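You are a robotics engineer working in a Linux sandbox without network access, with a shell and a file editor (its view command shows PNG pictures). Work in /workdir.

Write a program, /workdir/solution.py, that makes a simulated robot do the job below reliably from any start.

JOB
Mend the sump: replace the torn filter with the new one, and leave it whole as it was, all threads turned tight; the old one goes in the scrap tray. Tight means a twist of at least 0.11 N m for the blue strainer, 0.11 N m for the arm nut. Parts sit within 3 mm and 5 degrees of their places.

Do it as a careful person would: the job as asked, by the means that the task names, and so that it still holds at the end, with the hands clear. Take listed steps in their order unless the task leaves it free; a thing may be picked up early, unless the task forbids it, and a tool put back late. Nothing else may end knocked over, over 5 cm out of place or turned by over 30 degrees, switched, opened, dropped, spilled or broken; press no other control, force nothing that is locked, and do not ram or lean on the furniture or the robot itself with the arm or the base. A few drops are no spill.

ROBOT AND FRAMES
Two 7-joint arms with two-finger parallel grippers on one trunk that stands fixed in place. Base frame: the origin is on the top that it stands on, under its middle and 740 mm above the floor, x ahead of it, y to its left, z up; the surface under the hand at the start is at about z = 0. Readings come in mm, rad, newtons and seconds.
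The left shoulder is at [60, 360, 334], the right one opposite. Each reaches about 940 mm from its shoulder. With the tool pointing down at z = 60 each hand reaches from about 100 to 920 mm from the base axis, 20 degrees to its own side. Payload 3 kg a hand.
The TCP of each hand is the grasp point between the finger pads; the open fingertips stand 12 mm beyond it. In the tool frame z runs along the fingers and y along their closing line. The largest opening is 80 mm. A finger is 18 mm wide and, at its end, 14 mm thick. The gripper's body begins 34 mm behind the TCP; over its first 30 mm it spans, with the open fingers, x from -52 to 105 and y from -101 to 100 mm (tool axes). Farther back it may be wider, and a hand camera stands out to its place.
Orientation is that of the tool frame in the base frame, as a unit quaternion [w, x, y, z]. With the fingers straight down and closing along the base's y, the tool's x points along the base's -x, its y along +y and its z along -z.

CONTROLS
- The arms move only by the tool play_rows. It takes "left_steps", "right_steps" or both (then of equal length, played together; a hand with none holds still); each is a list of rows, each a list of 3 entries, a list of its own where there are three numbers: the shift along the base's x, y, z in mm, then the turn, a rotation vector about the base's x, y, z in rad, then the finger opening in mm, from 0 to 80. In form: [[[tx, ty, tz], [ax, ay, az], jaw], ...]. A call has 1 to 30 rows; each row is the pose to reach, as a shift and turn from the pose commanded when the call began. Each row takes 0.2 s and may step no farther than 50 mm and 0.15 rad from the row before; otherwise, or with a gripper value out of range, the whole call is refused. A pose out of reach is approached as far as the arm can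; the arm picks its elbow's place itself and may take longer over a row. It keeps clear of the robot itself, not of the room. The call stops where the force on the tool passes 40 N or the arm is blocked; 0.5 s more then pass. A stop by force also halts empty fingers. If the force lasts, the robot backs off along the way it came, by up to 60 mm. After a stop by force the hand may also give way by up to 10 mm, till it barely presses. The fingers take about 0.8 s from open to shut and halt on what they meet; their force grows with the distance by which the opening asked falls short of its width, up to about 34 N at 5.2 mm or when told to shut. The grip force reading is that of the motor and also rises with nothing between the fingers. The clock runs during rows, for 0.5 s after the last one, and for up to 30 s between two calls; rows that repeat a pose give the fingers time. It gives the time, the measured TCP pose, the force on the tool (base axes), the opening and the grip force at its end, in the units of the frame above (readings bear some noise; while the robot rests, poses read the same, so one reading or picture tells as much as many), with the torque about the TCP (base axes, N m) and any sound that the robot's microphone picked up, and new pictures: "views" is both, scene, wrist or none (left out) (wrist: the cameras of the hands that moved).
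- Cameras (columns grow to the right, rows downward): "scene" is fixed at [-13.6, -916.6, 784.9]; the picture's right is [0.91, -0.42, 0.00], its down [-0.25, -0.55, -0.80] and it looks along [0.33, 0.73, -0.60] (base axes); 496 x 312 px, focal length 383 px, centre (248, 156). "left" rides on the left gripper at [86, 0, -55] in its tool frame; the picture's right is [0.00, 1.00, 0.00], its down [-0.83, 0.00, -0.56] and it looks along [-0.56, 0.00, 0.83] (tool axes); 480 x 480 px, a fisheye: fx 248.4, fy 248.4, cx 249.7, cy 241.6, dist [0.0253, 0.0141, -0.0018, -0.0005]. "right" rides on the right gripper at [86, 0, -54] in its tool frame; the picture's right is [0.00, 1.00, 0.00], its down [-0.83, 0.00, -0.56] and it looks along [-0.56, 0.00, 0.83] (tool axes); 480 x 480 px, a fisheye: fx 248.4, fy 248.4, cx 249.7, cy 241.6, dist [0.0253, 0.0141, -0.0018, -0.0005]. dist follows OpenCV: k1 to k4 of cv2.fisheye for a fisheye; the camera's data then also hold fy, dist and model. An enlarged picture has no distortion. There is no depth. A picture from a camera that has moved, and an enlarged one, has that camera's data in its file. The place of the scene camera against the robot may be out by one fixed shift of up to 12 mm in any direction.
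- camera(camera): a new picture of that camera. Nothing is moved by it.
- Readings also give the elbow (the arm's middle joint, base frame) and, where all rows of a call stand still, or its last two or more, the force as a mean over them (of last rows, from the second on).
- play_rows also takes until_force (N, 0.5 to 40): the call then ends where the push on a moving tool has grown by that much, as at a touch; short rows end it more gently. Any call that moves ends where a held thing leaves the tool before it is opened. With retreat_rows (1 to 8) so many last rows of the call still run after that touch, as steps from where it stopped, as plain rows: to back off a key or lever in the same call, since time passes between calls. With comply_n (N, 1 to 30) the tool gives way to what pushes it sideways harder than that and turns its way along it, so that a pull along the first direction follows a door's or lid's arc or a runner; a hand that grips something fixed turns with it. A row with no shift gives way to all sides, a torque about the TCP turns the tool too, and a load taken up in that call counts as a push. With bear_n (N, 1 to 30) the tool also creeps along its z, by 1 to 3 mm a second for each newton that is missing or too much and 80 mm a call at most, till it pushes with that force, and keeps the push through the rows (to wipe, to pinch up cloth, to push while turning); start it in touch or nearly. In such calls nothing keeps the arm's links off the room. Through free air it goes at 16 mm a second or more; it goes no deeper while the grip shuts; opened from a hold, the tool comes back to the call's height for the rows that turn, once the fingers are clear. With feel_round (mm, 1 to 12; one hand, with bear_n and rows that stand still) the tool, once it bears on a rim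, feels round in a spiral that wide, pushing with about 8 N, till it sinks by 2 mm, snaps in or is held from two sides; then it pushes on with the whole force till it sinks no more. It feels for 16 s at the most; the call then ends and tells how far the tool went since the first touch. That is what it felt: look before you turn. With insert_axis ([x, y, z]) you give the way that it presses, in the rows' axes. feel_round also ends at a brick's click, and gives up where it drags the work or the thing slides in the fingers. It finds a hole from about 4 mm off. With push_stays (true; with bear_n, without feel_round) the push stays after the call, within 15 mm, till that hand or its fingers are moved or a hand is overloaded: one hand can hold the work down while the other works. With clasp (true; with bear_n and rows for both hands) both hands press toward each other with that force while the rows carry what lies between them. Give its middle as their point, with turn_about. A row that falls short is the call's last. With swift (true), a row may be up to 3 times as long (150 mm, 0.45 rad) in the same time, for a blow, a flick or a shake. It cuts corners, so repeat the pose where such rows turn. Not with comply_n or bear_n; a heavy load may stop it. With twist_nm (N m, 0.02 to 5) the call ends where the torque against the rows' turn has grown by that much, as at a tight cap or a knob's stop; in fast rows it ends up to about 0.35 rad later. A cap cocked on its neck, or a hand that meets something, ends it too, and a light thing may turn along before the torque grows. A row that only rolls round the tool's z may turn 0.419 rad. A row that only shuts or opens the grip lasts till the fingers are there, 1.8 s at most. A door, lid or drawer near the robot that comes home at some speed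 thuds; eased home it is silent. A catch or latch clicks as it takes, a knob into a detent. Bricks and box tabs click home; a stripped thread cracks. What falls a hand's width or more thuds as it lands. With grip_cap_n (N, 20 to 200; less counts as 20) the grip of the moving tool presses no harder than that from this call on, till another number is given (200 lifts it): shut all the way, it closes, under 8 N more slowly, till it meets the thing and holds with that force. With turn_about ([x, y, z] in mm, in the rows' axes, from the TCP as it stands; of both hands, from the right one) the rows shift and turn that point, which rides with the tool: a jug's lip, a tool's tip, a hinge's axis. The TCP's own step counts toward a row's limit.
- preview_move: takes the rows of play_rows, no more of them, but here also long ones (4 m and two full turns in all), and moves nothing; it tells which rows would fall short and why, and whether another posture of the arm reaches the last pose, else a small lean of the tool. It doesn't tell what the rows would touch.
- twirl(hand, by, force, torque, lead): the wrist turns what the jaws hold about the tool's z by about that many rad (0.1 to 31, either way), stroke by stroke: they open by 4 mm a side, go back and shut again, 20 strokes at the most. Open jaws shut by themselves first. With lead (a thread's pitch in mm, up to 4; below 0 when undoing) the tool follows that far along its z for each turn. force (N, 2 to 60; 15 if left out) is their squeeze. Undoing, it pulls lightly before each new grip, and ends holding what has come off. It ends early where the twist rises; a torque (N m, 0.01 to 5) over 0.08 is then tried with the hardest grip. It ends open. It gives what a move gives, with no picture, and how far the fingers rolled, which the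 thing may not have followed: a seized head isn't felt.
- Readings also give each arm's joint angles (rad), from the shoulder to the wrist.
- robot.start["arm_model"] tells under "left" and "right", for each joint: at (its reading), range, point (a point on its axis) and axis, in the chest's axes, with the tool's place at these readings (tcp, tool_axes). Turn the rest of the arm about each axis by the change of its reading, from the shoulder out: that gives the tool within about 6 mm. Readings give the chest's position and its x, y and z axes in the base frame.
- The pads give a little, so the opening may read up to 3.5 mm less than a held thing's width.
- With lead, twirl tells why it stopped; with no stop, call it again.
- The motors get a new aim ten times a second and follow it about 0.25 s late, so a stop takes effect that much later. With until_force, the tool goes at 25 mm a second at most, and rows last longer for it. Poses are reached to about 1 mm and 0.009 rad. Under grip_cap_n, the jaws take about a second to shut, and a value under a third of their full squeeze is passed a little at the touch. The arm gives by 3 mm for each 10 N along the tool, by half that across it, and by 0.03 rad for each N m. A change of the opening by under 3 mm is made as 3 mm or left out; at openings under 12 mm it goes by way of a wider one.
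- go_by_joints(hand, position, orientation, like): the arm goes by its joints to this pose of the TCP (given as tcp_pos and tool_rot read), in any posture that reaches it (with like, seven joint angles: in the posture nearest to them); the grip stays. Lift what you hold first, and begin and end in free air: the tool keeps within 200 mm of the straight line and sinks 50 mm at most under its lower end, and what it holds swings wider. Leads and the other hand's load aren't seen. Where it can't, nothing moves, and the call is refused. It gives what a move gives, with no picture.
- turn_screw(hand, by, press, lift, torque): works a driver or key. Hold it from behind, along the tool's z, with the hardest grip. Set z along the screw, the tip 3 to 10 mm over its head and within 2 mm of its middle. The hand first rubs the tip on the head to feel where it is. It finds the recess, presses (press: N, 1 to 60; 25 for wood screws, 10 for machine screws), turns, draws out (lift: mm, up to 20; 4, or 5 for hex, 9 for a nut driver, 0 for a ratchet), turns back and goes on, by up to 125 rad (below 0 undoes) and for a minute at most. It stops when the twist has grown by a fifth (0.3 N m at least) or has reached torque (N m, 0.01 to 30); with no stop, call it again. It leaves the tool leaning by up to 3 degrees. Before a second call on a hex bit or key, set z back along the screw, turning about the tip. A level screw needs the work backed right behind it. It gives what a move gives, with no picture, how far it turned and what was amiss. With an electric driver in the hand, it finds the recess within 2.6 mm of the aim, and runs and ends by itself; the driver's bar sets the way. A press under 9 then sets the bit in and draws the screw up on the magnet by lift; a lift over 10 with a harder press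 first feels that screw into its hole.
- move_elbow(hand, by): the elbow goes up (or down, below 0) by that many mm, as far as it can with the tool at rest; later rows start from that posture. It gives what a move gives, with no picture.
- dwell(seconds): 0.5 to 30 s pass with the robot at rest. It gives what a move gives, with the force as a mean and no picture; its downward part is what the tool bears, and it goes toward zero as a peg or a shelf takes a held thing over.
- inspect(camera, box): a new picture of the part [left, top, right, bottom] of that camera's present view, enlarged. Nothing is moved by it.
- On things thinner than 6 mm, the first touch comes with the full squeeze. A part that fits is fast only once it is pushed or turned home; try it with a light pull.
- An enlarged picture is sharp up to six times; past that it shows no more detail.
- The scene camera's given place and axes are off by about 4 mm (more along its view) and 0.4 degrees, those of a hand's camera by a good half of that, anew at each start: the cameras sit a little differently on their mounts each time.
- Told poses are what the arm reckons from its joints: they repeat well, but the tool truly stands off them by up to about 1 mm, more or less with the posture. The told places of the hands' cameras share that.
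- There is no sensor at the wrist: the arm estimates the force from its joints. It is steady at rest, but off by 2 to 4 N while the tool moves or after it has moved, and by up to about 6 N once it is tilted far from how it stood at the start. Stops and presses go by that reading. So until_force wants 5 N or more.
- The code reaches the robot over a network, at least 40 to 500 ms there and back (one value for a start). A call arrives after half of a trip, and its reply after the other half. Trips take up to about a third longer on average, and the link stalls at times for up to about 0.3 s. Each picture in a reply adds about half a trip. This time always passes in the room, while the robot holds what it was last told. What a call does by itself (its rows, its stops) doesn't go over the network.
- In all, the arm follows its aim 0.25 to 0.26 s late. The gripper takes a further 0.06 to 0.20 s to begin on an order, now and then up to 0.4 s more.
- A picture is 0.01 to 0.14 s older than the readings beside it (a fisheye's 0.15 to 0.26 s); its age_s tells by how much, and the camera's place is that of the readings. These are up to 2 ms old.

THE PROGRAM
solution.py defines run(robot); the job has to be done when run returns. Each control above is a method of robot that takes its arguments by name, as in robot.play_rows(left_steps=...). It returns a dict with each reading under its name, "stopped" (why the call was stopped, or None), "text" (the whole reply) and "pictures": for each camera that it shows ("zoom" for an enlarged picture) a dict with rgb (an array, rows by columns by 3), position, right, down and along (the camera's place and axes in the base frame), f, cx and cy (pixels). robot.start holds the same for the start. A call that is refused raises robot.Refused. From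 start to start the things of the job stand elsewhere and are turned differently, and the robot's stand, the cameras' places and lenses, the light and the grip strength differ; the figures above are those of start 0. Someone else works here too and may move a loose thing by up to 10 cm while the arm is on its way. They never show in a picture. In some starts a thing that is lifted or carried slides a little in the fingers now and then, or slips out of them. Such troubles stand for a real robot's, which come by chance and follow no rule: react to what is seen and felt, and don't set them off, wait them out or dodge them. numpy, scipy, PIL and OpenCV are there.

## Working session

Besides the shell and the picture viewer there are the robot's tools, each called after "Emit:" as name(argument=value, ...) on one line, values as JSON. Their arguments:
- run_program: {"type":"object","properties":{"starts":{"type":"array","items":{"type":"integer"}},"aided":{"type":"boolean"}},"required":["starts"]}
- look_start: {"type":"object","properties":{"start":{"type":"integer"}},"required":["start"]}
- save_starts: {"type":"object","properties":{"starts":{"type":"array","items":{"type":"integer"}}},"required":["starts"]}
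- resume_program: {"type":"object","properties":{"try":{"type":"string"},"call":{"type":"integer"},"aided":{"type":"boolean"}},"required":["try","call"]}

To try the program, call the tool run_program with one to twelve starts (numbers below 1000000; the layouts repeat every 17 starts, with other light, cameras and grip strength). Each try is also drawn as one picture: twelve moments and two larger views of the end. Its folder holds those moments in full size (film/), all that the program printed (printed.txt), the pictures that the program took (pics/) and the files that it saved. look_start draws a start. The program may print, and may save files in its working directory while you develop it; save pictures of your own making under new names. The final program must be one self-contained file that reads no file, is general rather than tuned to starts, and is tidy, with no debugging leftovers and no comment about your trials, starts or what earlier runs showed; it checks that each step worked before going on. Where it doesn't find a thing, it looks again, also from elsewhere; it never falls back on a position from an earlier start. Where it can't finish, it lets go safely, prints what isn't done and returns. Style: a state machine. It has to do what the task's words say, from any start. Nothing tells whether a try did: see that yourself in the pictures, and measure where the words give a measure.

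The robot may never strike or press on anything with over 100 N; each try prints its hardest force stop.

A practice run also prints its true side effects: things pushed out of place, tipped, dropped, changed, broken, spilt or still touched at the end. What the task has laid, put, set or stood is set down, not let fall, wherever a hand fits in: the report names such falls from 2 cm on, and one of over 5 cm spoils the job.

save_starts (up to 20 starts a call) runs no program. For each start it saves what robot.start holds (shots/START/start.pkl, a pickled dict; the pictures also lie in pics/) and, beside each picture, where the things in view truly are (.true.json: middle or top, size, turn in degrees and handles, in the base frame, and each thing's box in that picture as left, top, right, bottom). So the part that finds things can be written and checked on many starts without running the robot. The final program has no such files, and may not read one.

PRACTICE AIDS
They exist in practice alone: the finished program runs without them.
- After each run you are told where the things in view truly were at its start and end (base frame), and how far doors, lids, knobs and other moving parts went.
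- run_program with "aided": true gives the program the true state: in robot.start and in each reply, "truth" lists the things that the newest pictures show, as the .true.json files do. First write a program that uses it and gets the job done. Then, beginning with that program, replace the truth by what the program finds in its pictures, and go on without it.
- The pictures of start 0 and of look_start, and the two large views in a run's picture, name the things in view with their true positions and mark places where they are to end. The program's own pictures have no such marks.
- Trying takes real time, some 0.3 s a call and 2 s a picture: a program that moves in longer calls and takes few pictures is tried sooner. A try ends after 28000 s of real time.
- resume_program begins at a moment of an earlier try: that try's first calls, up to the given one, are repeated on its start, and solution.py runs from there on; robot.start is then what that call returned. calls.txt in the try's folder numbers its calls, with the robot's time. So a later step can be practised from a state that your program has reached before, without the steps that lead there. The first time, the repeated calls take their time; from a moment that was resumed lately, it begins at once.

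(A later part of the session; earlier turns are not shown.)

View /workdir/t.png

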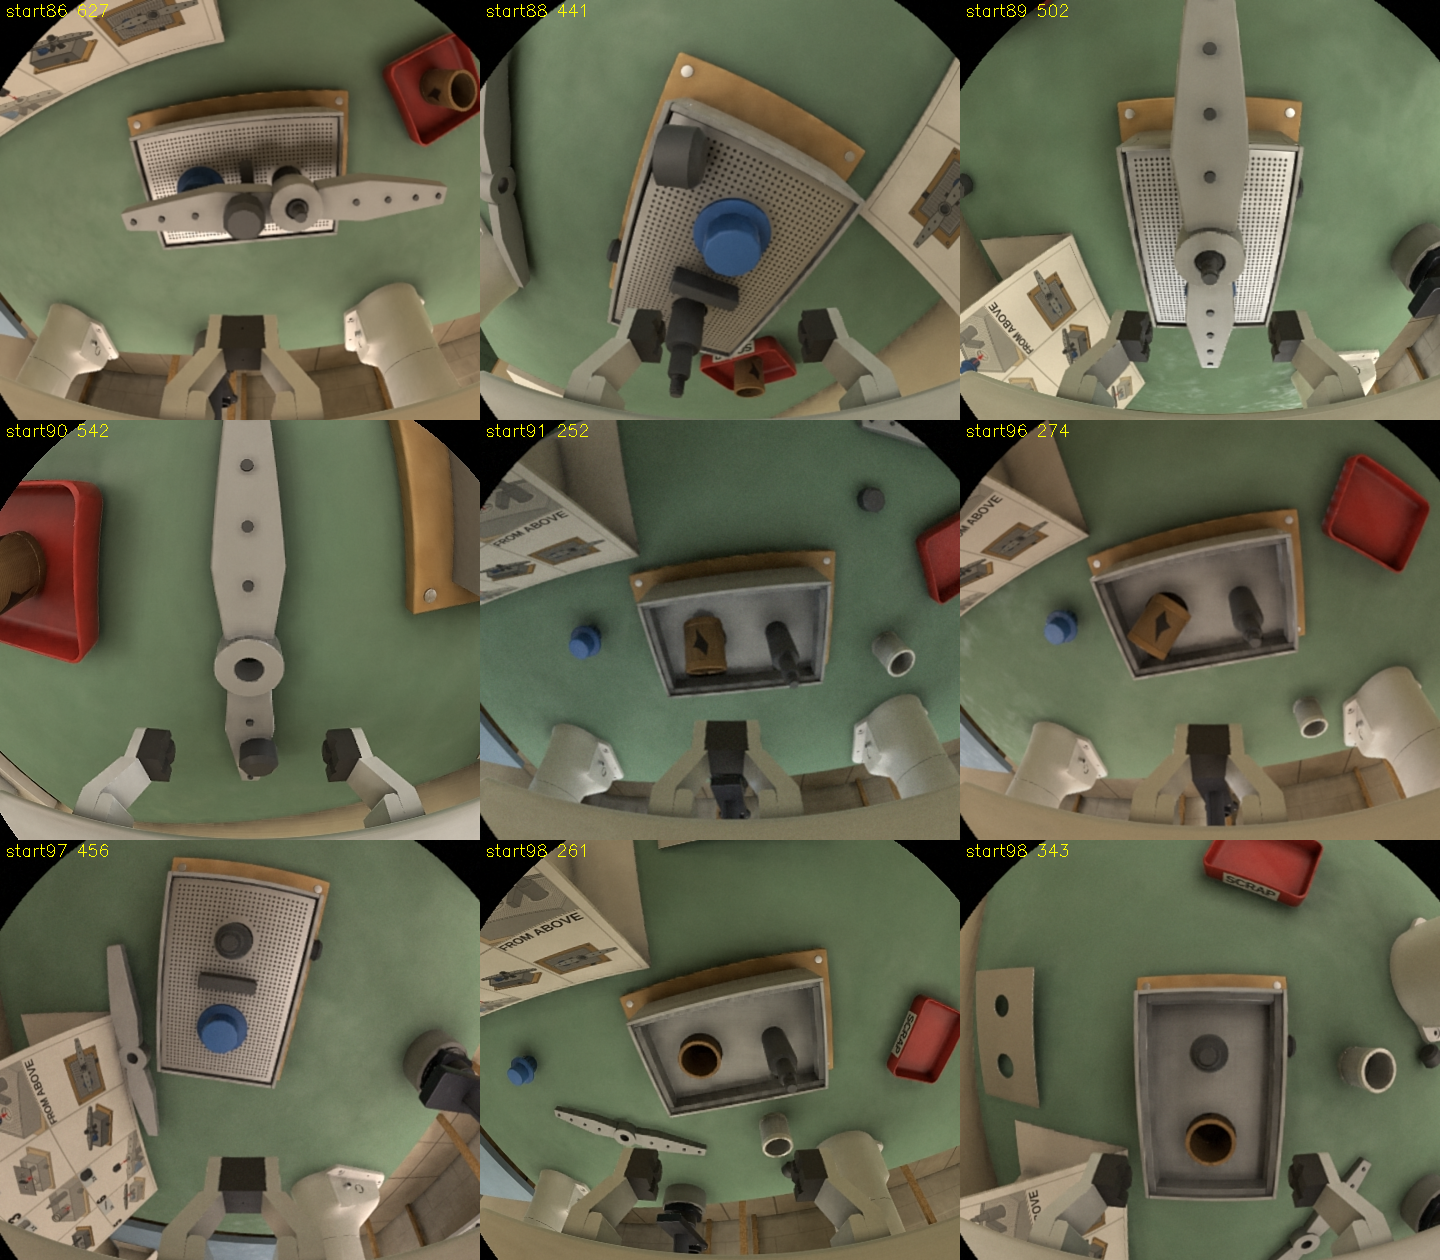

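```bash
cd /workdir && wc -l src/*.py && cat build.sh && cat src/a_geom.py src/b_parts.py
```

```text
   217 src/a_geom.py
   208 src/b_parts.py
   332 src/c_vision.py
   259 src/d_arm.py
   195 src/e_bench.py
   270 src/f_scout.py
   345 src/g_fitter.py
   177 src/h_job.py
   112 src/z_dev.py
  2115 total
#!/bin/bash
# usage: build.sh final | build.sh [resume-state.pkl] [hook.py]
cd /workdir
if [ "$1" = final ]; then cat src/[a-y]_*.py > solution.py
else (cat src/[a-y]_*.py; echo; echo "RESUME = '${1:+/workdir/$1}'"; echo "HOOK = '${2:+/workdir/$2}'"; cat src/z_dev.py) > solution.py; fi
python3 -m py_compile solution.py && wc -l solution.py
"""Mend the dishwasher sump: swap the torn filter for the new one and close the sump up again.

Lengths are in mm and poses are 4 x 4 matrices in the base frame. Things are found with the hand
cameras, by fitting models of the parts to the pictures.
"""
import math
from collections import Counter
from dataclasses import dataclass, replace
from enum import Enum
from functools import lru_cache

import cv2
import numpy as np
from scipy import ndimage
from scipy.spatial.transform import Rotation

# ---------------------------------------------------------------------------------------------
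# Poses
# ---------------------------------------------------------------------------------------------

TOOL_DOWN = np.diag([-1.0, 1.0, -1.0, 1.0])


def pose(shift=(0, 0, 0), turn=(0, 0, 0)):
    """The pose with this shift and this rotation vector."""
    matrix = np.eye(4)
    matrix[:3, :3] = Rotation.from_rotvec(turn).as_matrix()
    matrix[:3, 3] = shift
    return matrix


def flat(x, y, z=0.0, yaw=0.0):
    """An upright pose; yaw is in degrees."""
    return pose((x, y, z), (0, 0, math.radians(yaw)))


def tool_pose(point, yaw, tilt=0.0):
    """The tool pointing down, leaning by tilt about its closing line (camera low if above 0)."""
    return flat(*point, yaw) @ pose(turn=(0, -math.radians(tilt), 0)) @ TOOL_DOWN


def inverse(matrix):
    return np.linalg.inv(matrix)


def apply(matrix, points):
    return np.asarray(points, float) @ matrix[:3, :3].T + matrix[:3, 3]


def lifted(matrix, height):
    return pose((0, 0, height)) @ matrix


def about(point, motion):
    """The motion, carried out about this point instead of the origin."""
    return pose(point) @ motion @ pose(np.negative(point))


def turn_of(matrix):
    return Rotation.from_matrix(matrix[:3, :3]).as_rotvec()


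def angle_between(first, second):
    return math.degrees(np.linalg.norm(turn_of(first @ inverse(second))))


def yaw_of(matrix):
    """The heading in degrees, read from the y axis, which a lean of the tool leaves level."""
    return math.degrees(math.atan2(-matrix[0, 1], matrix[1, 1]))


def lean_of(matrix):
    """The angle in degrees between the pose's z axis and straight up."""
    return math.degrees(math.acos(np.clip(matrix[2, 2], -1, 1)))


def gap(first, second):
    """The level distance between two poses."""
    return float(np.linalg.norm(first[:2, 3] - second[:2, 3]))


def wrapped(degrees):
    return (degrees + 180.0) % 360.0 - 180.0


# ---------------------------------------------------------------------------------------------
# Shapes
# ---------------------------------------------------------------------------------------------

class Solid:
    """A convex outline (counter-clockwise) drawn up from z0 to z1."""

    def __init__(self, outline, z0, z1, smooth=False):
        self.outline = np.array(outline, float)
        self.z0, self.z1, self.smooth = z0, z1, smooth
        sides = np.roll(self.outline, -1, 0) - self.outline
        outward = np.c_[sides[:, 1], -sides[:, 0]] / np.linalg.norm(sides, axis=1)[:, None]
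        self.normals = np.r_[np.c_[outward, np.zeros(len(outward))], [[0, 0, 1], [0, 0, -1]]]
        self.offsets = np.r_[(outward * self.outline).sum(1), z1, -z0]
        self.corners = np.r_[self.ring(z0), self.ring(z1)]
        ends = np.r_[np.roll(self.ring(z0), -1, 0), np.roll(self.ring(z1), -1, 0)]
        self.skin = self.corners if smooth else np.r_[self.corners, (self.corners + ends) / 2]

    def ring(self, z):
        return np.c_[self.outline, np.full(len(self.outline), z)]

    def hides(self, points, eye):
        """Which points are hidden from the eye by this solid."""
        outside = points @ self.normals.T - (self.offsets - 0.3)
        rate = (eye - points) @ self.normals.T
        with np.errstate(divide="ignore", invalid="ignore"):
            crossing = -outside / rate
        enter = np.where(rate < 0, crossing, 0).max(1)
        leave = np.where(rate >= 0, crossing, 1).min(1)
        return np.maximum(enter, 0) < np.minimum(leave, 1)

    def uprights(self, eye):
        """The upright edges that show: every corner, or the two sides of a round solid."""
        if not self.smooth:
            return self.outline
        centre = self.outline.mean(0)
        radius = np.linalg.norm(self.outline[0] - centre)
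        away = eye[:2] - centre
        if np.linalg.norm(away) < 1.05 * radius:
            return np.zeros((0, 2))
        spread = math.acos(radius / np.linalg.norm(away))
        angles = math.atan2(away[1], away[0]) + np.array([-spread, spread])
        return centre + radius * np.c_[np.cos(angles), np.sin(angles)]


def circle(radius, x=0.0, y=0.0):
    angles = np.arange(36) * math.tau / 36
    return np.c_[x + radius * np.cos(angles), y + radius * np.sin(angles)]


def rectangle(x0, x1, y0, y1):
    return np.array([[x0, y0], [x1, y0], [x1, y1], [x0, y1]], float)


def rounded_rectangle(half_x, half_y, radius):
    angles = np.radians([quarter + part for quarter in (0, 90, 180, 270) for part in (1, 45, 89)])
    outward = np.c_[np.cos(angles), np.sin(angles)]
    return np.sign(outward) * [half_x - radius, half_y - radius] + radius * outward


def cylinder(radius, z0, z1, x=0.0, y=0.0):
    return Solid(circle(radius, x, y), z0, z1, smooth=True)


def block(x0, x1, y0, y1, z0, z1):
    return Solid(rectangle(x0, x1, y0, y1), z0, z1)


def along_line(starts, ends, spacing=3.0):
    """Points and directions spread over straight pieces."""
    points, directions = [np.zeros((0, 3))], [np.zeros((0, 3))]
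    for start, end in zip(starts, ends):
        length = np.linalg.norm(end - start)
        count = max(1, int(length / spacing))
        points.append(start + ((np.arange(count) + 0.5) / count)[:, None] * (end - start))
        directions.append(np.tile((end - start) / length, (count, 1)))
    return np.concatenate(points), np.concatenate(directions)


class Shape:
    """Solids that hide what is behind them, and the loops of edges that show in a picture."""

    def __init__(self, solids, loops):
        self.solids, self.loops = solids, loops
        rings = [np.c_[outline, np.full(len(outline), z)] for outline, z in loops]
        self.points, self.directions = along_line(
            np.concatenate(rings), np.concatenate([np.roll(ring, -1, 0) for ring in rings]))
        self.corners = np.concatenate([solid.corners for solid in solids])

    def edges(self, eye):
        """Points and directions of the edges, with the upright ones as the eye sees them."""
        feet, heads = [], []
        for solid in self.solids:
            for x, y in solid.uprights(eye):
                if solid.z1 - solid.z0 > 6:
                    feet.append(np.array([x, y, solid.z0 + 1]))
                    heads.append(np.array([x, y, solid.z1 - 2]))
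        points, directions = along_line(feet, heads, 2.0)
        return np.r_[self.points, points], np.r_[self.directions, directions]

    def hides(self, points, eye):
        return np.any([solid.hides(points, eye) for solid in self.solids], axis=0)

    def bottom(self, where):
        return apply(where, self.corners)[:, 2].min()

    def top(self, where):
        return apply(where, self.corners)[:, 2].max()


def joined(placed):
    """One shape from (shape, upright pose) pairs."""
    solids, loops = [], []
    for shape, where in placed:
        turn, shift, rise = where[:2, :2].T, where[:2, 3], where[2, 3]
        solids += [Solid(s.outline @ turn + shift, s.z0 + rise, s.z1 + rise, s.smooth)
                   for s in shape.solids]
        loops += [(outline @ turn + shift, z + rise) for outline, z in shape.loops]
    return Shape(solids, loops)


def cloud(solids, spacing=12.0):
    """Points all over the solids' surfaces, for clearance tests."""
    clouds = []
    for solid in solids:
        spans = zip(solid.corners.min(0), solid.corners.max(0))
        axes = [np.linspace(low, high, 2 + int((high - low) / spacing)) for low, high in spans]
        points = np.stack(np.meshgrid(*axes), -1).reshape(-1, 3)
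        depth = (solid.offsets - points @ solid.normals.T).min(1)
        clouds += [points[(depth > -0.5) & (depth < spacing / 2)], solid.corners[::3]]
    return np.concatenate(clouds)


# ---------------------------------------------------------------------------------------------
# The things of the job. Each has its origin under its middle; the sump's long axis is its y.
# ---------------------------------------------------------------------------------------------

SPINDLE_Y, WELL_Y = -45.0, 40.0
TRAY_FLOOR = 4.0
NOZZLES = np.array([(0, side * y, 18.0) for side in (1, -1) for y in (50, 79.5, 108, 135)])


def frame(half_x, half_y, wall, z0, z1):
    """Four walls round a hollow."""
    x, y = half_x - wall, half_y - wall
    return [block(-half_x, -x, -half_y, half_y, z0, z1), block(x, half_x, -half_y, half_y, z0, z1),
            block(-x, x, -half_y, -y, z0, z1), block(-x, x, y, half_y, z0, z1)]


def sump_shape():
    board, box = rectangle(-85.2, 85.2, -130.2, 130.2), rectangle(-66, 66, -100, 100)
    solids = [Solid(board, 0, 11.2), Solid(box, 11.2, 50), *frame(66, 100, 11, 50, 70),
              *frame(66, 100, 3, 70, 76.5), cylinder(12, 50, 112, y=SPINDLE_Y),
              cylinder(7, 112, 135, y=SPINDLE_Y), cylinder(5, 135, 148, y=SPINDLE_Y)]
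    return Shape(solids, [(board, 11.2), (box, 11.2), (box, 76.5), (circle(25, y=WELL_Y), 50)])


def nut_shape():
    return Shape([cylinder(15.35, 0, 15.1), cylinder(11.7, 15.1, 20.6)],
                 [(circle(5.5), 0), (circle(15.35), 0), (circle(15.35), 15.1), (circle(11.7), 20.6)])


def spray_arm_shape():
    blade = np.array([[13.6, 15], [19, 60], [8.4, 150], [-8.4, 150], [-19, 60], [-13.6, 15]])
    rings = [(circle(radius), z) for radius in (20.6, 8.5) for z in (0, 21.5)]
    blades = [(side * blade, z) for side in (1, -1) for z in (0.5, 16)]
    nozzles = [(circle(2.6, x, y), z) for x, y, z in NOZZLES]
    return Shape([cylinder(20.6, 0, 21.5), Solid(blade, 0.5, 16), Solid(-blade, 0.5, 16)],
                 rings + blades + nozzles)


def strainer_shape():
    basket = [cylinder(13.3, 0, 5), cylinder(15.5, 5, 10), cylinder(17.2, 10, 25.8)]
    rings = ((13.1, 0), (17.2, 25.8), (24.9, 25.8), (24.9, 29.4), (16.3, 29.4), (16.3, 49.3))
    return Shape(basket + [cylinder(24.9, 25.8, 29.4), cylinder(16.3, 29.4, 49.3)],
                 [(circle(radius), z) for radius, z in rings])


def screen_shape():
    plate, fin = rectangle(-61, 61, -95.3, 95.3), rectangle(-24.6, 24.6, -12.8, -2.2)
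    return Shape([Solid(plate, 0, 2), Solid(fin, 2, 20)],
                 [(plate, 2), (fin, 2), (fin, 20), (circle(18.1, y=WELL_Y), 2),
                  (circle(15.5, y=SPINDLE_Y), 2)])


def filter_shape():
    rings = ((24.1, 0), (19.8, 0), (24.1, 8), (24.1, 48.3), (24.1, 56.3), (19.8, 56.3))
    return Shape([cylinder(24.1, 0, 8), cylinder(23.6, 8, 48.3), cylinder(24.1, 48.3, 56.3)],
                 [(circle(radius), z) for radius, z in rings])


def tray_shape():
    return Shape([block(-60, 60, -50, 50, 0, TRAY_FLOOR), *frame(63, 53, 4, TRAY_FLOOR, 23)],
                 [(rounded_rectangle(65, 54.8, 10.8), 23.4)])


def finger_solids(opening):
    """The two fingers in the tool's frame, tips first."""
    solids = []
    for side in (1, -1):
        for half_width, near, far, z0, z1 in ((10, -0.5, 15, -4, 13), (10.5, -0.5, 20, -12, -4),
                                              (11.5, 5, 26, -20, -12), (12, 10, 29, -34, -20)):
            ys = sorted((side * (opening / 2 + near), side * (opening / 2 + far)))
            solids.append(block(-half_width, half_width, *ys, z0, z1))
    return solids


@dataclass
class Grip:
    """A way of holding a thing."""
    pose: np.ndarray              # the thing's, in the tool
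    width: float                  # between the fingers
    for_sump: bool = False        # whether the thing can go in and out of its seat so
    play: float = 20.0            # how much wider they are on their way down round the thing
    askew: bool = False           # they meet it at an angle, at any width, and may turn it as they shut

    @property
    def opening(self):
        return min(self.width + self.play, 80)


def grips(point, width, yaws=(0,), tilts=(0,), for_sump=False):
    return [Grip(inverse(tool_pose(point, yaw, tilt)), width, for_sump) for tilt in tilts for yaw in yaws]


@dataclass(eq=False)
class Thing:
    name: str
    shape: Shape
    colour: str = "plain"
    round: bool = False
    reversible: bool = False      # its two ends are alike
    leans: tuple = ()             # about its y axis, at which it may also lie after a fall
    grips: list = ()              # for when it is upright; the usual one first
    waists: tuple = ()            # (z, width) where it is held when it isn't: from its top, its foot
    seat: np.ndarray = None       # its pose in the sump
    entry: float = 0.0            # how high above its seat it first meets a close fit
    seat_yaws: tuple = ()         # between which the hand fits round it there; none if all do
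    pitch: float = 0.0            # of its thread
    thread: float = 0.0           # how far it sinks from the thread's start to its seat
    pose: np.ndarray = None       # where it is; None while it is carried or lost
    last: np.ndarray = None       # where it was before it was picked up or got lost
    fell: bool = False            # so that it may be any way up
    perched: bool = False         # on other things, not flat on the table
    seated: bool = False          # in its seat, or on its thread
    undone: float = 0.0           # how far up its thread it then is
    fitted: bool = False          # in the place where it is to end, tight and checked

    def __post_init__(self):
        corners = self.shape.corners
        self.middle = np.array([0, 0, corners[:, 2].max() / 2])
        self.radius = np.linalg.norm(corners - self.middle, axis=1).max()
        self.cloud = cloud(self.shape.solids)
        self.rests = [self.resting(pose(turn=(0, math.radians(lean), 0))) for lean in (0, *self.leans)]

    def resting(self, where):
        """Turned as at where, but lying on the table with its middle over the origin."""
        return pose(-np.r_[apply(where, self.middle)[:2], self.shape.bottom(where)]) @ where

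    def rest_near(self, where):
        """The way of resting that is most like where; upright if that is None."""
        lean = 0 if where is None else lean_of(where)
        return min(self.rests, key=lambda rest: abs(lean_of(rest) - lean))

    def spins(self, where):
        """Whether a turn about the upright makes no difference to it at this pose."""
        return self.round and abs(where[2, 2]) > 0.97

    def motion(self, before, after):
        """What takes it from one pose to the other; a spin that makes no difference is left out."""
        if self.spins(before) and before[:3, 2] @ after[:3, 2] > 0.99:
            return pose(after[:3, 3] - before[:3, 3])
        return after @ inverse(before)

    def in_sump(self):
        return lifted(self.seat, self.undone)

    def lose(self, last, fell=False):
        self.pose, self.last, self.fell = None, last, fell or self.fell
        self.perched = self.seated = self.fitted = False

    def tipped(self, where):
        """By how many degrees it is off standing as it should."""
        return min(lean_of(where), 180 - lean_of(where)) if self.reversible else lean_of(where)

    def flips(self):
        """Half turns about its middle, after which its outline is much the same."""
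        return [about(self.middle, pose(turn=turn)) for turn in np.r_[[[0, 0, 0]], math.pi * np.eye(3)]]

    def is_upright(self):
        return lean_of(self.pose) < (14 if self.round else 40)

    def grips_now(self):
        """The ways of holding it as it lies."""
        if self.is_upright():
            return self.grips
        if not self.round:
            return [Grip(grip.pose @ self.flips()[2], grip.width) for grip in self.grips]
        axis, options = self.pose[:3, 2], []
        heading = math.degrees(math.atan2(axis[1], axis[0]))
        for yaw in np.arange(0, 360, 22.5):
            askew = yaw % 180 > 0
            for tilt in (-24, -12, 0, 12, 26) if askew else (-50, -44, -36, -24, -12, 0, 12, 20, 26):
                tool = tool_pose((0, 0, 0), heading + yaw, tilt)
                z, width = (self.middle[2], 20) if askew else self.waists[int(tool[:3, 2] @ axis > 0)]
                tool[:3, 3] = apply(self.pose, (0, 0, z)) - 6 * tool[:3, 2]
                play = 60 if askew else 10 if self.perched else 20
                options.append(Grip(inverse(tool) @ self.pose, width, play=play, askew=askew))
        return options


def make_things():
    """The things of the job by name."""
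    aslant = (-20, -35, -50, -65, 20, 35)
    filter_data = dict(round=True, reversible=True, leans=(90,), seat=flat(0, WELL_Y, 12), entry=38,
                       seat_yaws=(-90,), waists=((46, 48), (10, 48)),
                       grips=grips((0, 0, 52), 48, for_sump=True) + grips((0, 0, 50), 48, tilts=aslant))
    things = [
        Thing("arm nut", nut_shape(), round=True, leans=(90, 180), seated=True,
              seat=flat(0, SPINDLE_Y, 135), entry=13, pitch=2, thread=12, waists=((14, 31), (2, 31)),
              grips=grips((0, 0, 14.5), 31, for_sump=True) + grips((0, 0, 17.5), 31, tilts=aslant)),
        Thing("spray arm", spray_arm_shape(), leans=(90, 180), seated=True,
              seat=flat(0, SPINDLE_Y, 112), entry=23,
              grips=grips((0, 0, 15), 40, (-90, 90), for_sump=True)
              + grips((0, 0, 17.5), 40, (-90, 90), (-25,))
              + [grip for y, width in ((60, 38), (-60, 38), (105, 29), (-105, 29))
                 for grip in grips((0, y, 14.5), width, (-90, 90))]),
        Thing("blue strainer", strainer_shape(), "blue", round=True, leans=(67, 113, 180), seated=True,
              seat=flat(0, WELL_Y, 47), entry=25, seat_yaws=(-135, -45), pitch=4, thread=3.2,
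              waists=((41, 33), (15, 32)),
              grips=grips((0, 0, 45), 33, for_sump=True) + grips((0, 0, 47), 33, tilts=aslant)),
        Thing("steel screen", screen_shape(), seated=True, seat=flat(0, 0, 70), entry=42,
              grips=grips((0, -3, 17.5), 50, (90,), (0, -12), for_sump=True)
              + grips((0, -7.5, 19.5), 50, (-90, 90), (0, -25))
              + grips((0, -7.5, 19.5), 11, (0, 180), (0, -25))),
        Thing("torn filter", filter_shape(), seated=True, **filter_data),
        Thing("filter", filter_shape(), **filter_data),
        Thing("scrap tray", tray_shape(), "red"),
        Thing("sump", sump_shape(), "any")]
    return {thing.name: thing for thing in things}
```

```bash
cd /workdir && cat src/c_vision.py
```

```text
# ---------------------------------------------------------------------------------------------
# Seeing
# ---------------------------------------------------------------------------------------------

ON_A_TOP = np.array([50, 50, 1e-3, 1e-5, 1e-5, 1.0])    # how free a pose is: shifts, then turns
SLIDING = np.array([3, 0.7, 5, 0.003, 0.003, 0.02])
PIVOTING = np.array([5, 0.7, 5, 0.01, 0.2, 0.02])
NEARLY_LEVEL = np.array([5, 5, 2, 0.005, 0.005, 0.02])
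NEARLY_THERE = np.array([5, 5, 3, 0.01, 0.01, 0.03])
ANY_WAY = np.array([10, 10, 10, 0.2, 0.2, 0.2])
MOUNT_PLAY = np.array([2.5, 2.5, 2.5, 0.006, 0.006, 0.006])
FROM_AFAR = (18, 14, 12, 10, 8, 6, 4, 3, 2.5)           # how many pixels off an edge is sought, step by step
FROM_NEAR = (4, 3, 2.5)


def told_pose(picture):
    """The camera's pose as the robot tells it."""
    columns = np.column_stack([picture[key] for key in ("right", "down", "along", "position")])
    return np.r_[columns, [[0, 0, 0, 1]]]


def white_of(picture):
    """The log colour of the gripper's white body, which every picture shows at its foot."""
    return np.median(np.log(picture["rgb"][-30:-4, 190:310].reshape(-1, 3) + 4.0), axis=0)


def colour_masks(rgb, white):
    """Masks of the colours that matter."""
    red, green, blue = np.moveaxis(np.log(cv2.GaussianBlur(rgb, (0, 0), 1.0) + 4) - white, -1, 0)
    warm, yellow = red - green, green - blue
    masks = {"green": (warm < -0.115) & (yellow > -0.03) & (yellow - warm > 0.19),
             "red": (warm > 0.55) & (yellow < 0.35),
             "blue": (warm < -0.1) & (yellow < -0.15)}
    masks["plain"] = ~np.any(list(masks.values()), axis=0)
    masks["any"] = ~masks["green"]
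    masks["brown"] = (warm > 0.2) & (yellow > 0.38)
    return {name: mask.astype(np.float32) for name, mask in masks.items()}


class View:
    """A picture that this arm's camera has just taken."""

    def __init__(self, picture, arm):
        self.picture, self.tool = picture, arm.tool
        self.told = told_pose(picture)
        self.remount(arm.mount)
        rgb = picture["rgb"].astype(np.float32)
        self.log = np.log(cv2.GaussianBlur(rgb, (0, 0), 0.7) + 8)
        self.usable = self.free_of_hand(rgb, arm.opening)
        self.colours = colour_masks(rgb, arm.white)

    def remount(self, mount):
        """Take the camera to sit off its told place by mount."""
        self.camera = self.told @ mount
        self.to_camera = inverse(self.camera)
        self.eye = self.camera[:3, 3]

    def pixels(self, local):
        """Where points that are given in the camera's axes show in the fisheye picture."""
        lens = self.picture
        side = np.hypot(local[..., 0], local[..., 1]) + 1e-9
        angle = np.minimum(np.arctan2(side, local[..., 2]), 1.7)
        scale = angle * np.polyval([*lens["dist"][::-1], 1.0], angle ** 2) / side
        return np.stack([lens["cx"] + lens["f"] * scale * local[..., 0],
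                         lens["cy"] + lens["fy"] * scale * local[..., 1]], -1)

    def project(self, points):
        return self.pixels(apply(self.to_camera, points))

    def read(self, image, pixels):
        """The image's values at these pixels; zero outside of it."""
        grid = pixels.astype(np.float32).reshape(-1, pixels.shape[-2], 2)
        values = cv2.remap(image, grid, None, cv2.INTER_LINEAR)
        return values.reshape(pixels.shape[:-1] + image.shape[2:])

    def paint(self, image, solids, where, value=1):
        for solid in solids:
            hull = cv2.convexHull(self.project(apply(where, solid.skin)).astype(np.float32))
            cv2.fillConvexPoly(image, np.round(hull * 8).astype(np.int32), value, shift=3)
        return image

    def free_of_hand(self, rgb, opening):
        """One where the picture shows the room: inside the lens's circle, and not the gripper."""
        rows, columns = np.indices(rgb.shape[:2])
        inside = np.hypot(columns - self.picture["cx"], rows - self.picture["cy"]) < 276
        usable = inside.astype(np.float32)
        usable[:2] = usable[-2:] = usable[:, :2] = usable[:, -2:] = 0
        self.paint(usable, finger_solids(opening), self.tool, 0.0)
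        brow = self.project(apply(self.tool, [(19, y, -32) for y in range(-120, 121, 10)]))
        below = np.r_[brow, [[2 * rgb.shape[1], 2 * rgb.shape[0]], [-rgb.shape[1], 2 * rgb.shape[0]]]]
        cv2.fillPoly(usable, [np.round(below).astype(np.int32)], 0.0)
        return usable

    def hidden_by(self, others):
        """The usable part of the picture, without what these (shape, pose) pairs cover."""
        covered = np.zeros_like(self.usable)
        for shape, where in others:
            self.paint(covered, shape.solids, where)
        return self.usable * (1 - cv2.dilate(covered, np.ones((5, 5))))


def shown_edges(view, shape, where, others):
    """The shape's edge points that the view shows, and their normals in the picture."""
    eye = apply(inverse(where), view.eye)
    points, directions = shape.edges(eye)
    world = apply(where, points)
    pixels = view.project(world)
    keep = ~shape.hides(points, eye) & (view.read(view.usable, pixels) > 0.99)
    for other, other_where in others:
        back = inverse(other_where)
        keep &= ~other.hides(apply(back, world), apply(back, view.eye))
    tangents = view.project(apply(where, points + directions)) - pixels
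    tangents /= np.linalg.norm(tangents, axis=1)[:, None] + 1e-9
    return points[keep], pixels[keep], np.c_[-tangents[:, 1], tangents[:, 0]][keep]


def nearest_edges(view, pixels, normals, reach):
    """How far along each normal the picture's likeliest edge lies, and how strong it is."""
    steps = np.arange(-reach - 1, reach + 1.01, 0.5)
    line = pixels[:, None] + steps[:, None] * normals[:, None]
    sideways = (normals[:, ::-1] * [1, -1])[:, None]
    profile = sum(view.read(view.log, line + k * sideways) for k in (-1, 0, 1)) / 3
    slope = profile[:, 2:] - profile[:, :-2]
    shade = slope.mean(-1, keepdims=True)
    strength = np.sqrt(shade[..., 0] ** 2 + 3 * ((slope - shade) ** 2).sum(-1))
    before, middle, after = strength[:, :-2], strength[:, 1:-1], strength[:, 2:]
    peaks = (middle >= before) & (middle > after) & (view.read(view.usable, line)[:, 2:-2] > 0.99)
    best = np.argmax(peaks * np.sqrt(middle) * np.exp(-(steps[2:-2] / reach) ** 2), axis=1)
    before, middle, after, peaks = (a[np.arange(len(best)), best]
                                    for a in (before, middle, after, peaks))
    fine = 0.25 * (after - before) / np.maximum(2 * middle - before - after, 1e-6)
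    return steps[2:-2][best] + np.clip(fine, -0.25, 0.25), middle * peaks


def fit_edges(views, shape, start, others=(), freedom=ON_A_TOP, axes=None, mount=None,
              reaches=(8, 6, 4, 3, 2.5, 2.5)):
    """Move the shape till its edges lie on those in the views; with a mount, fit the camera's too.

    Returns the pose, the share of the shown edges that it explains, and the mount.
    """
    spread = freedom if mount is None else np.r_[freedom, MOUNT_PLAY]
    axes = pose(apply(start, shape.corners.mean(0))) if axes is None else axes
    change, share = np.zeros(len(spread)), 0.0

    def place(values):
        if mount is not None:
            for view in views:
                view.remount(mount @ pose(values[6:9], values[9:]))
        return axes @ pose(values[:3], values[3:6]) @ inverse(axes) @ start

    for reach in reaches:
        where = place(change)
        shown = [shown_edges(view, shape, where, others) for view in views]
        if min(len(points) for points, _, _ in shown) < 12:
            return where, 0.0, mount
        found = [nearest_edges(view, pixels, normals, reach)
                 for view, (_, pixels, normals) in zip(views, shown)]
        offsets, strengths = (np.concatenate(values) for values in zip(*found))

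        def moved(values):
            there = place(values)
            return np.concatenate([((view.project(apply(there, points)) - pixels) * normals).sum(1)
                                   for view, (points, pixels, normals) in zip(views, shown)])

        slopes = np.column_stack([moved(change + step) * 100 for step in np.diag(spread / 100)])
        step, misses = np.zeros(len(spread)), offsets
        for width in (reach, reach / 2, reach / 3, reach / 4):
            weights = np.minimum(strengths / 0.06, 1) ** 2 / (1 + (misses / width) ** 2) ** 2
            step = np.linalg.solve(slopes.T @ (weights[:, None] * slopes) + np.eye(len(spread)),
                                   slopes.T @ (weights * offsets) - change / spread)
            misses = offsets - slopes @ step
        change = change + step * spread
        share = float(np.mean((abs(misses) < 1.0) & (strengths > 0.025)))
    where = place(change)
    return where, share, None if mount is None else mount @ pose(change[6:9], change[9:])


def seen_in_hand(view, arm):
    """The held thing's pose as the view shows it, and the share of its edges that show there."""
    thing, believed = arm.held, arm.carried()

    def merit(fit):
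        return fit[1] - 0.014 * np.linalg.norm(apply(fit[0], thing.middle) - apply(believed, thing.middle))

    def best_fit(slips, freedom):
        starts = [arm.tool @ pose((0, 0, sunk), (0, turned, 0)) @ arm.grip.pose for sunk, turned in slips]
        return max((fit_edges([view], thing.shape, start, (), freedom, arm.tool, reaches=reaches)[:2]
                    for start in starts for reaches in (FROM_NEAR, FROM_AFAR[2:])), key=merit)

    slid = best_fit([(sunk, 0) for sunk in (0, 4, 8, -5)], SLIDING)
    pivoted = best_fit([(3, turned) for turned in (0, 0.25, -0.25, 0.55, -0.55)], PIVOTING)
    has_pivoted = pivoted[1] > max(slid[1] + 0.1, 0.62) and angle_between(pivoted[0], believed) > 5
    return pivoted if has_pivoted else slid


def edge_field(view, others):
    """The cosine and sine of twice the angle of the picture's edges; faint for those of the others."""
    across, down = (cv2.Sobel(view.log, -1, *order, scale=1 / 8) for order in ((1, 0), (0, 1)))
    xx, yy, xy = (across ** 2).mean(-1), (down ** 2).mean(-1), (across * down).mean(-1)
    weight = np.ones_like(xx)
    for shape, where in others:
        for pixel in shown_edges(view, shape, where, others)[1]:
            cv2.circle(weight, np.round(pixel).astype(int), 3, 0.3, -1)
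    weight *= view.usable / (xx + yy + 0.025 ** 2)
    return cv2.GaussianBlur(np.dstack([weight * (xx - yy), weight * 2 * xy]), (0, 0), 3)


def edge_scores(view, field, shape, where, shifts):
    """How well the shape's edges lie on those of the edge field, after each of these shifts."""
    points, _, normals = shown_edges(view, shape, pose(shifts.mean(0)) @ where, ())
    if len(points) < 12:
        return np.zeros(len(shifts))
    every = 1 + len(points) // 50
    x, y = normals[::every].T
    seen = view.read(field, view.project(shifts[:, None] + apply(where, points[::every])))
    return (seen * np.c_[x * x - y * y, 2 * x * y]).sum(-1).mean(-1)


def outline_score(view, shape, where, usable, colour):
    """Near one if this colour fills the shape's outline in the picture and stops there."""
    if view.read(usable, view.project(apply(where, shape.corners))).mean() < 0.45:
        return None
    own = view.paint(np.zeros(usable.shape, np.uint8), shape.solids, where)
    left, top, width, height = cv2.boundingRect(own)
    box = np.s_[max(top - 8, 0):top + height + 8, max(left - 8, 0):left + width + 8]
    own, usable, mask = own[box], usable[box], view.colours[colour][box]
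    halo = (cv2.dilate(own, np.ones((13, 13))) - cv2.dilate(own, np.ones((3, 3)))) * usable
    inside = own * usable
    if min(inside.sum(), halo.sum()) < 30:
        return None
    return float((mask * inside).sum() / inside.sum() - (mask * halo).sum() / halo.sum())


def is_belied(views, thing, where):
    """Whether the spray arm's dark nozzles, which show from above only, speak against this pose."""
    if thing.name != "spray arm" or abs(where[2, 2]) < 0.7:
        return False
    upright, darkness = where[2, 2] > 0, []
    face = where if upright else where @ thing.flips()[2]
    for view in views:
        pixels = view.project(apply(face, [NOZZLES, NOZZLES - np.sign(NOZZLES) * [0, 13, 2]]))
        nozzles, blade = view.read(view.log, pixels).mean(-1)
        darkness += list((blade - nozzles)[view.read(view.usable, pixels).min(0) > 0.99])
    return len(darkness) > 1 and (np.median(darkness) > 0.1) != upright


def is_gone(view, thing, usable):
    """Whether the view shows bare table where the thing should be."""
    inside = view.paint(np.zeros_like(usable), thing.shape.solids, thing.pose) * usable
    return (view.colours["green"] * inside).sum() > max(60, 0.35 * inside.sum())


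def likely_places(view, thing, rest, usable, near, span, count=3, cell=4.0):
    """Poses within span of near where a plan of the picture looks like the thing resting so."""
    half = int((thing.radius + 40) / cell)
    axis = np.arange(-int(span / cell) - half, int(span / cell) + half + 1) * cell
    xs, ys = np.meshgrid(near[0] + axis, near[1] + axis)
    pixels = view.project(np.stack([xs, ys, np.full_like(xs, apply(rest, thing.middle)[2])], -1))
    seen = view.read(usable, pixels)
    plan = view.read(view.colours[thing.colour], pixels) * seen + 0.4 * (1 - seen)
    yaws = [0] if thing.spins(rest) else range(0, 180, 6 if thing.radius > 100 else 15)
    responses = []
    for yaw in yaws:
        own = np.zeros((2 * half + 1, 2 * half + 1), np.float32)
        for solid in thing.shape.solids:
            corners = apply(flat(0, 0, 0, yaw) @ rest, solid.corners)[:, :2] / cell + half
            cv2.fillConvexPoly(own, cv2.convexHull(np.round(corners).astype(np.int32)), 1.0)
        halo = cv2.dilate(own, np.ones((13, 13))) - cv2.dilate(own, np.ones((5, 5)))
        responses.append(cv2.matchTemplate(plan, own / own.sum() - halo / halo.sum(), cv2.TM_CCORR))
    responses = np.array(responses)
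    best = responses.max(0)
    peaks = np.argwhere((best == ndimage.maximum_filter(best, 9)) & (best > 0.25))
    peaks = sorted(peaks, key=lambda peak: -best[tuple(peak)])[:count]
    return [flat(xs[r + half, c + half], ys[r + half, c + half], 0,
                 yaws[int(np.argmax(responses[:, r, c]))]) @ rest for r, c in peaks]


class Search:
    """The search for a thing in some views, among other things that may hide it."""

    def __init__(self, views, thing, others, backdrop=None):
        self.views, self.thing, self.others = views, thing, others
        hiding = [other for other in others if other[0] is not backdrop]
        self.usable = [view.hidden_by(hiding) for view in views]

    def outline(self, where, colour=None):
        """The outline score, as a mean over the views that show the thing at where."""
        scores = [outline_score(view, self.thing.shape, where, usable, colour or self.thing.colour)
                  for view, usable in zip(self.views, self.usable)]
        return np.mean([score for score in scores if score is not None] or [0.0])

    def turned(self, where, degrees):
        return about(apply(where, self.thing.middle), flat(0, 0, 0, degrees)) @ where

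    def slide(self, where, steps=(10, 5, 2.5)):
        """Shift and turn the thing on its top to the best outline score. Returns that and the pose."""
        score = self.outline(where)
        for step in steps:
            for _ in range(12):
                trials = [flat(x, y) @ where for x, y in ((step, 0), (-step, 0), (0, step), (0, -step))]
                if not self.thing.spins(where):
                    turn = math.degrees(step / self.thing.radius)
                    trials += [self.turned(where, turn), self.turned(where, -turn)]
                scores = [self.outline(trial) for trial in trials]
                if max(scores) <= score + 1e-4:
                    break
                score, where = max(scores), trials[int(np.argmax(scores))]
        return score, where

    def judge(self, start, **options):
        """Fit the thing's edges. Returns how well it then fits, 2 at best, and its pose."""
        where, share, _ = fit_edges(self.views, self.thing.shape, start, self.others, **options)
        stained = self.outline(where, "brown") > 0.12
        wrong_filter = "filter" in self.thing.name and stained != ("torn" in self.thing.name)
        if share < 0.4 or wrong_filter or is_belied(self.views, self.thing, where):
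            return 0.0, where
        return share + self.outline(where), where

    def on_table(self, near, span, rest):
        """(quality, pose) for the places within span of near where the thing may be resting so."""
        guesses = [self.slide(guess) for view, usable in zip(self.views, self.usable)
                   for guess in likely_places(view, self.thing, rest, usable, near, span)]
        turns = [0] if self.thing.spins(rest) else range(0, 360, 45 if self.thing.radius < 50 else 180)
        found, tried = [], []
        for score, guess in sorted(guesses, key=lambda entry: -entry[0]):
            middle = apply(guess, self.thing.middle)
            if score > 0.45 and all(np.linalg.norm(middle - other) > 20 for other in tried):
                tried.append(middle)
                found += [self.judge(self.slide(self.turned(guess, turn), (2.5,))[1]) for turn in turns]
        return found
```

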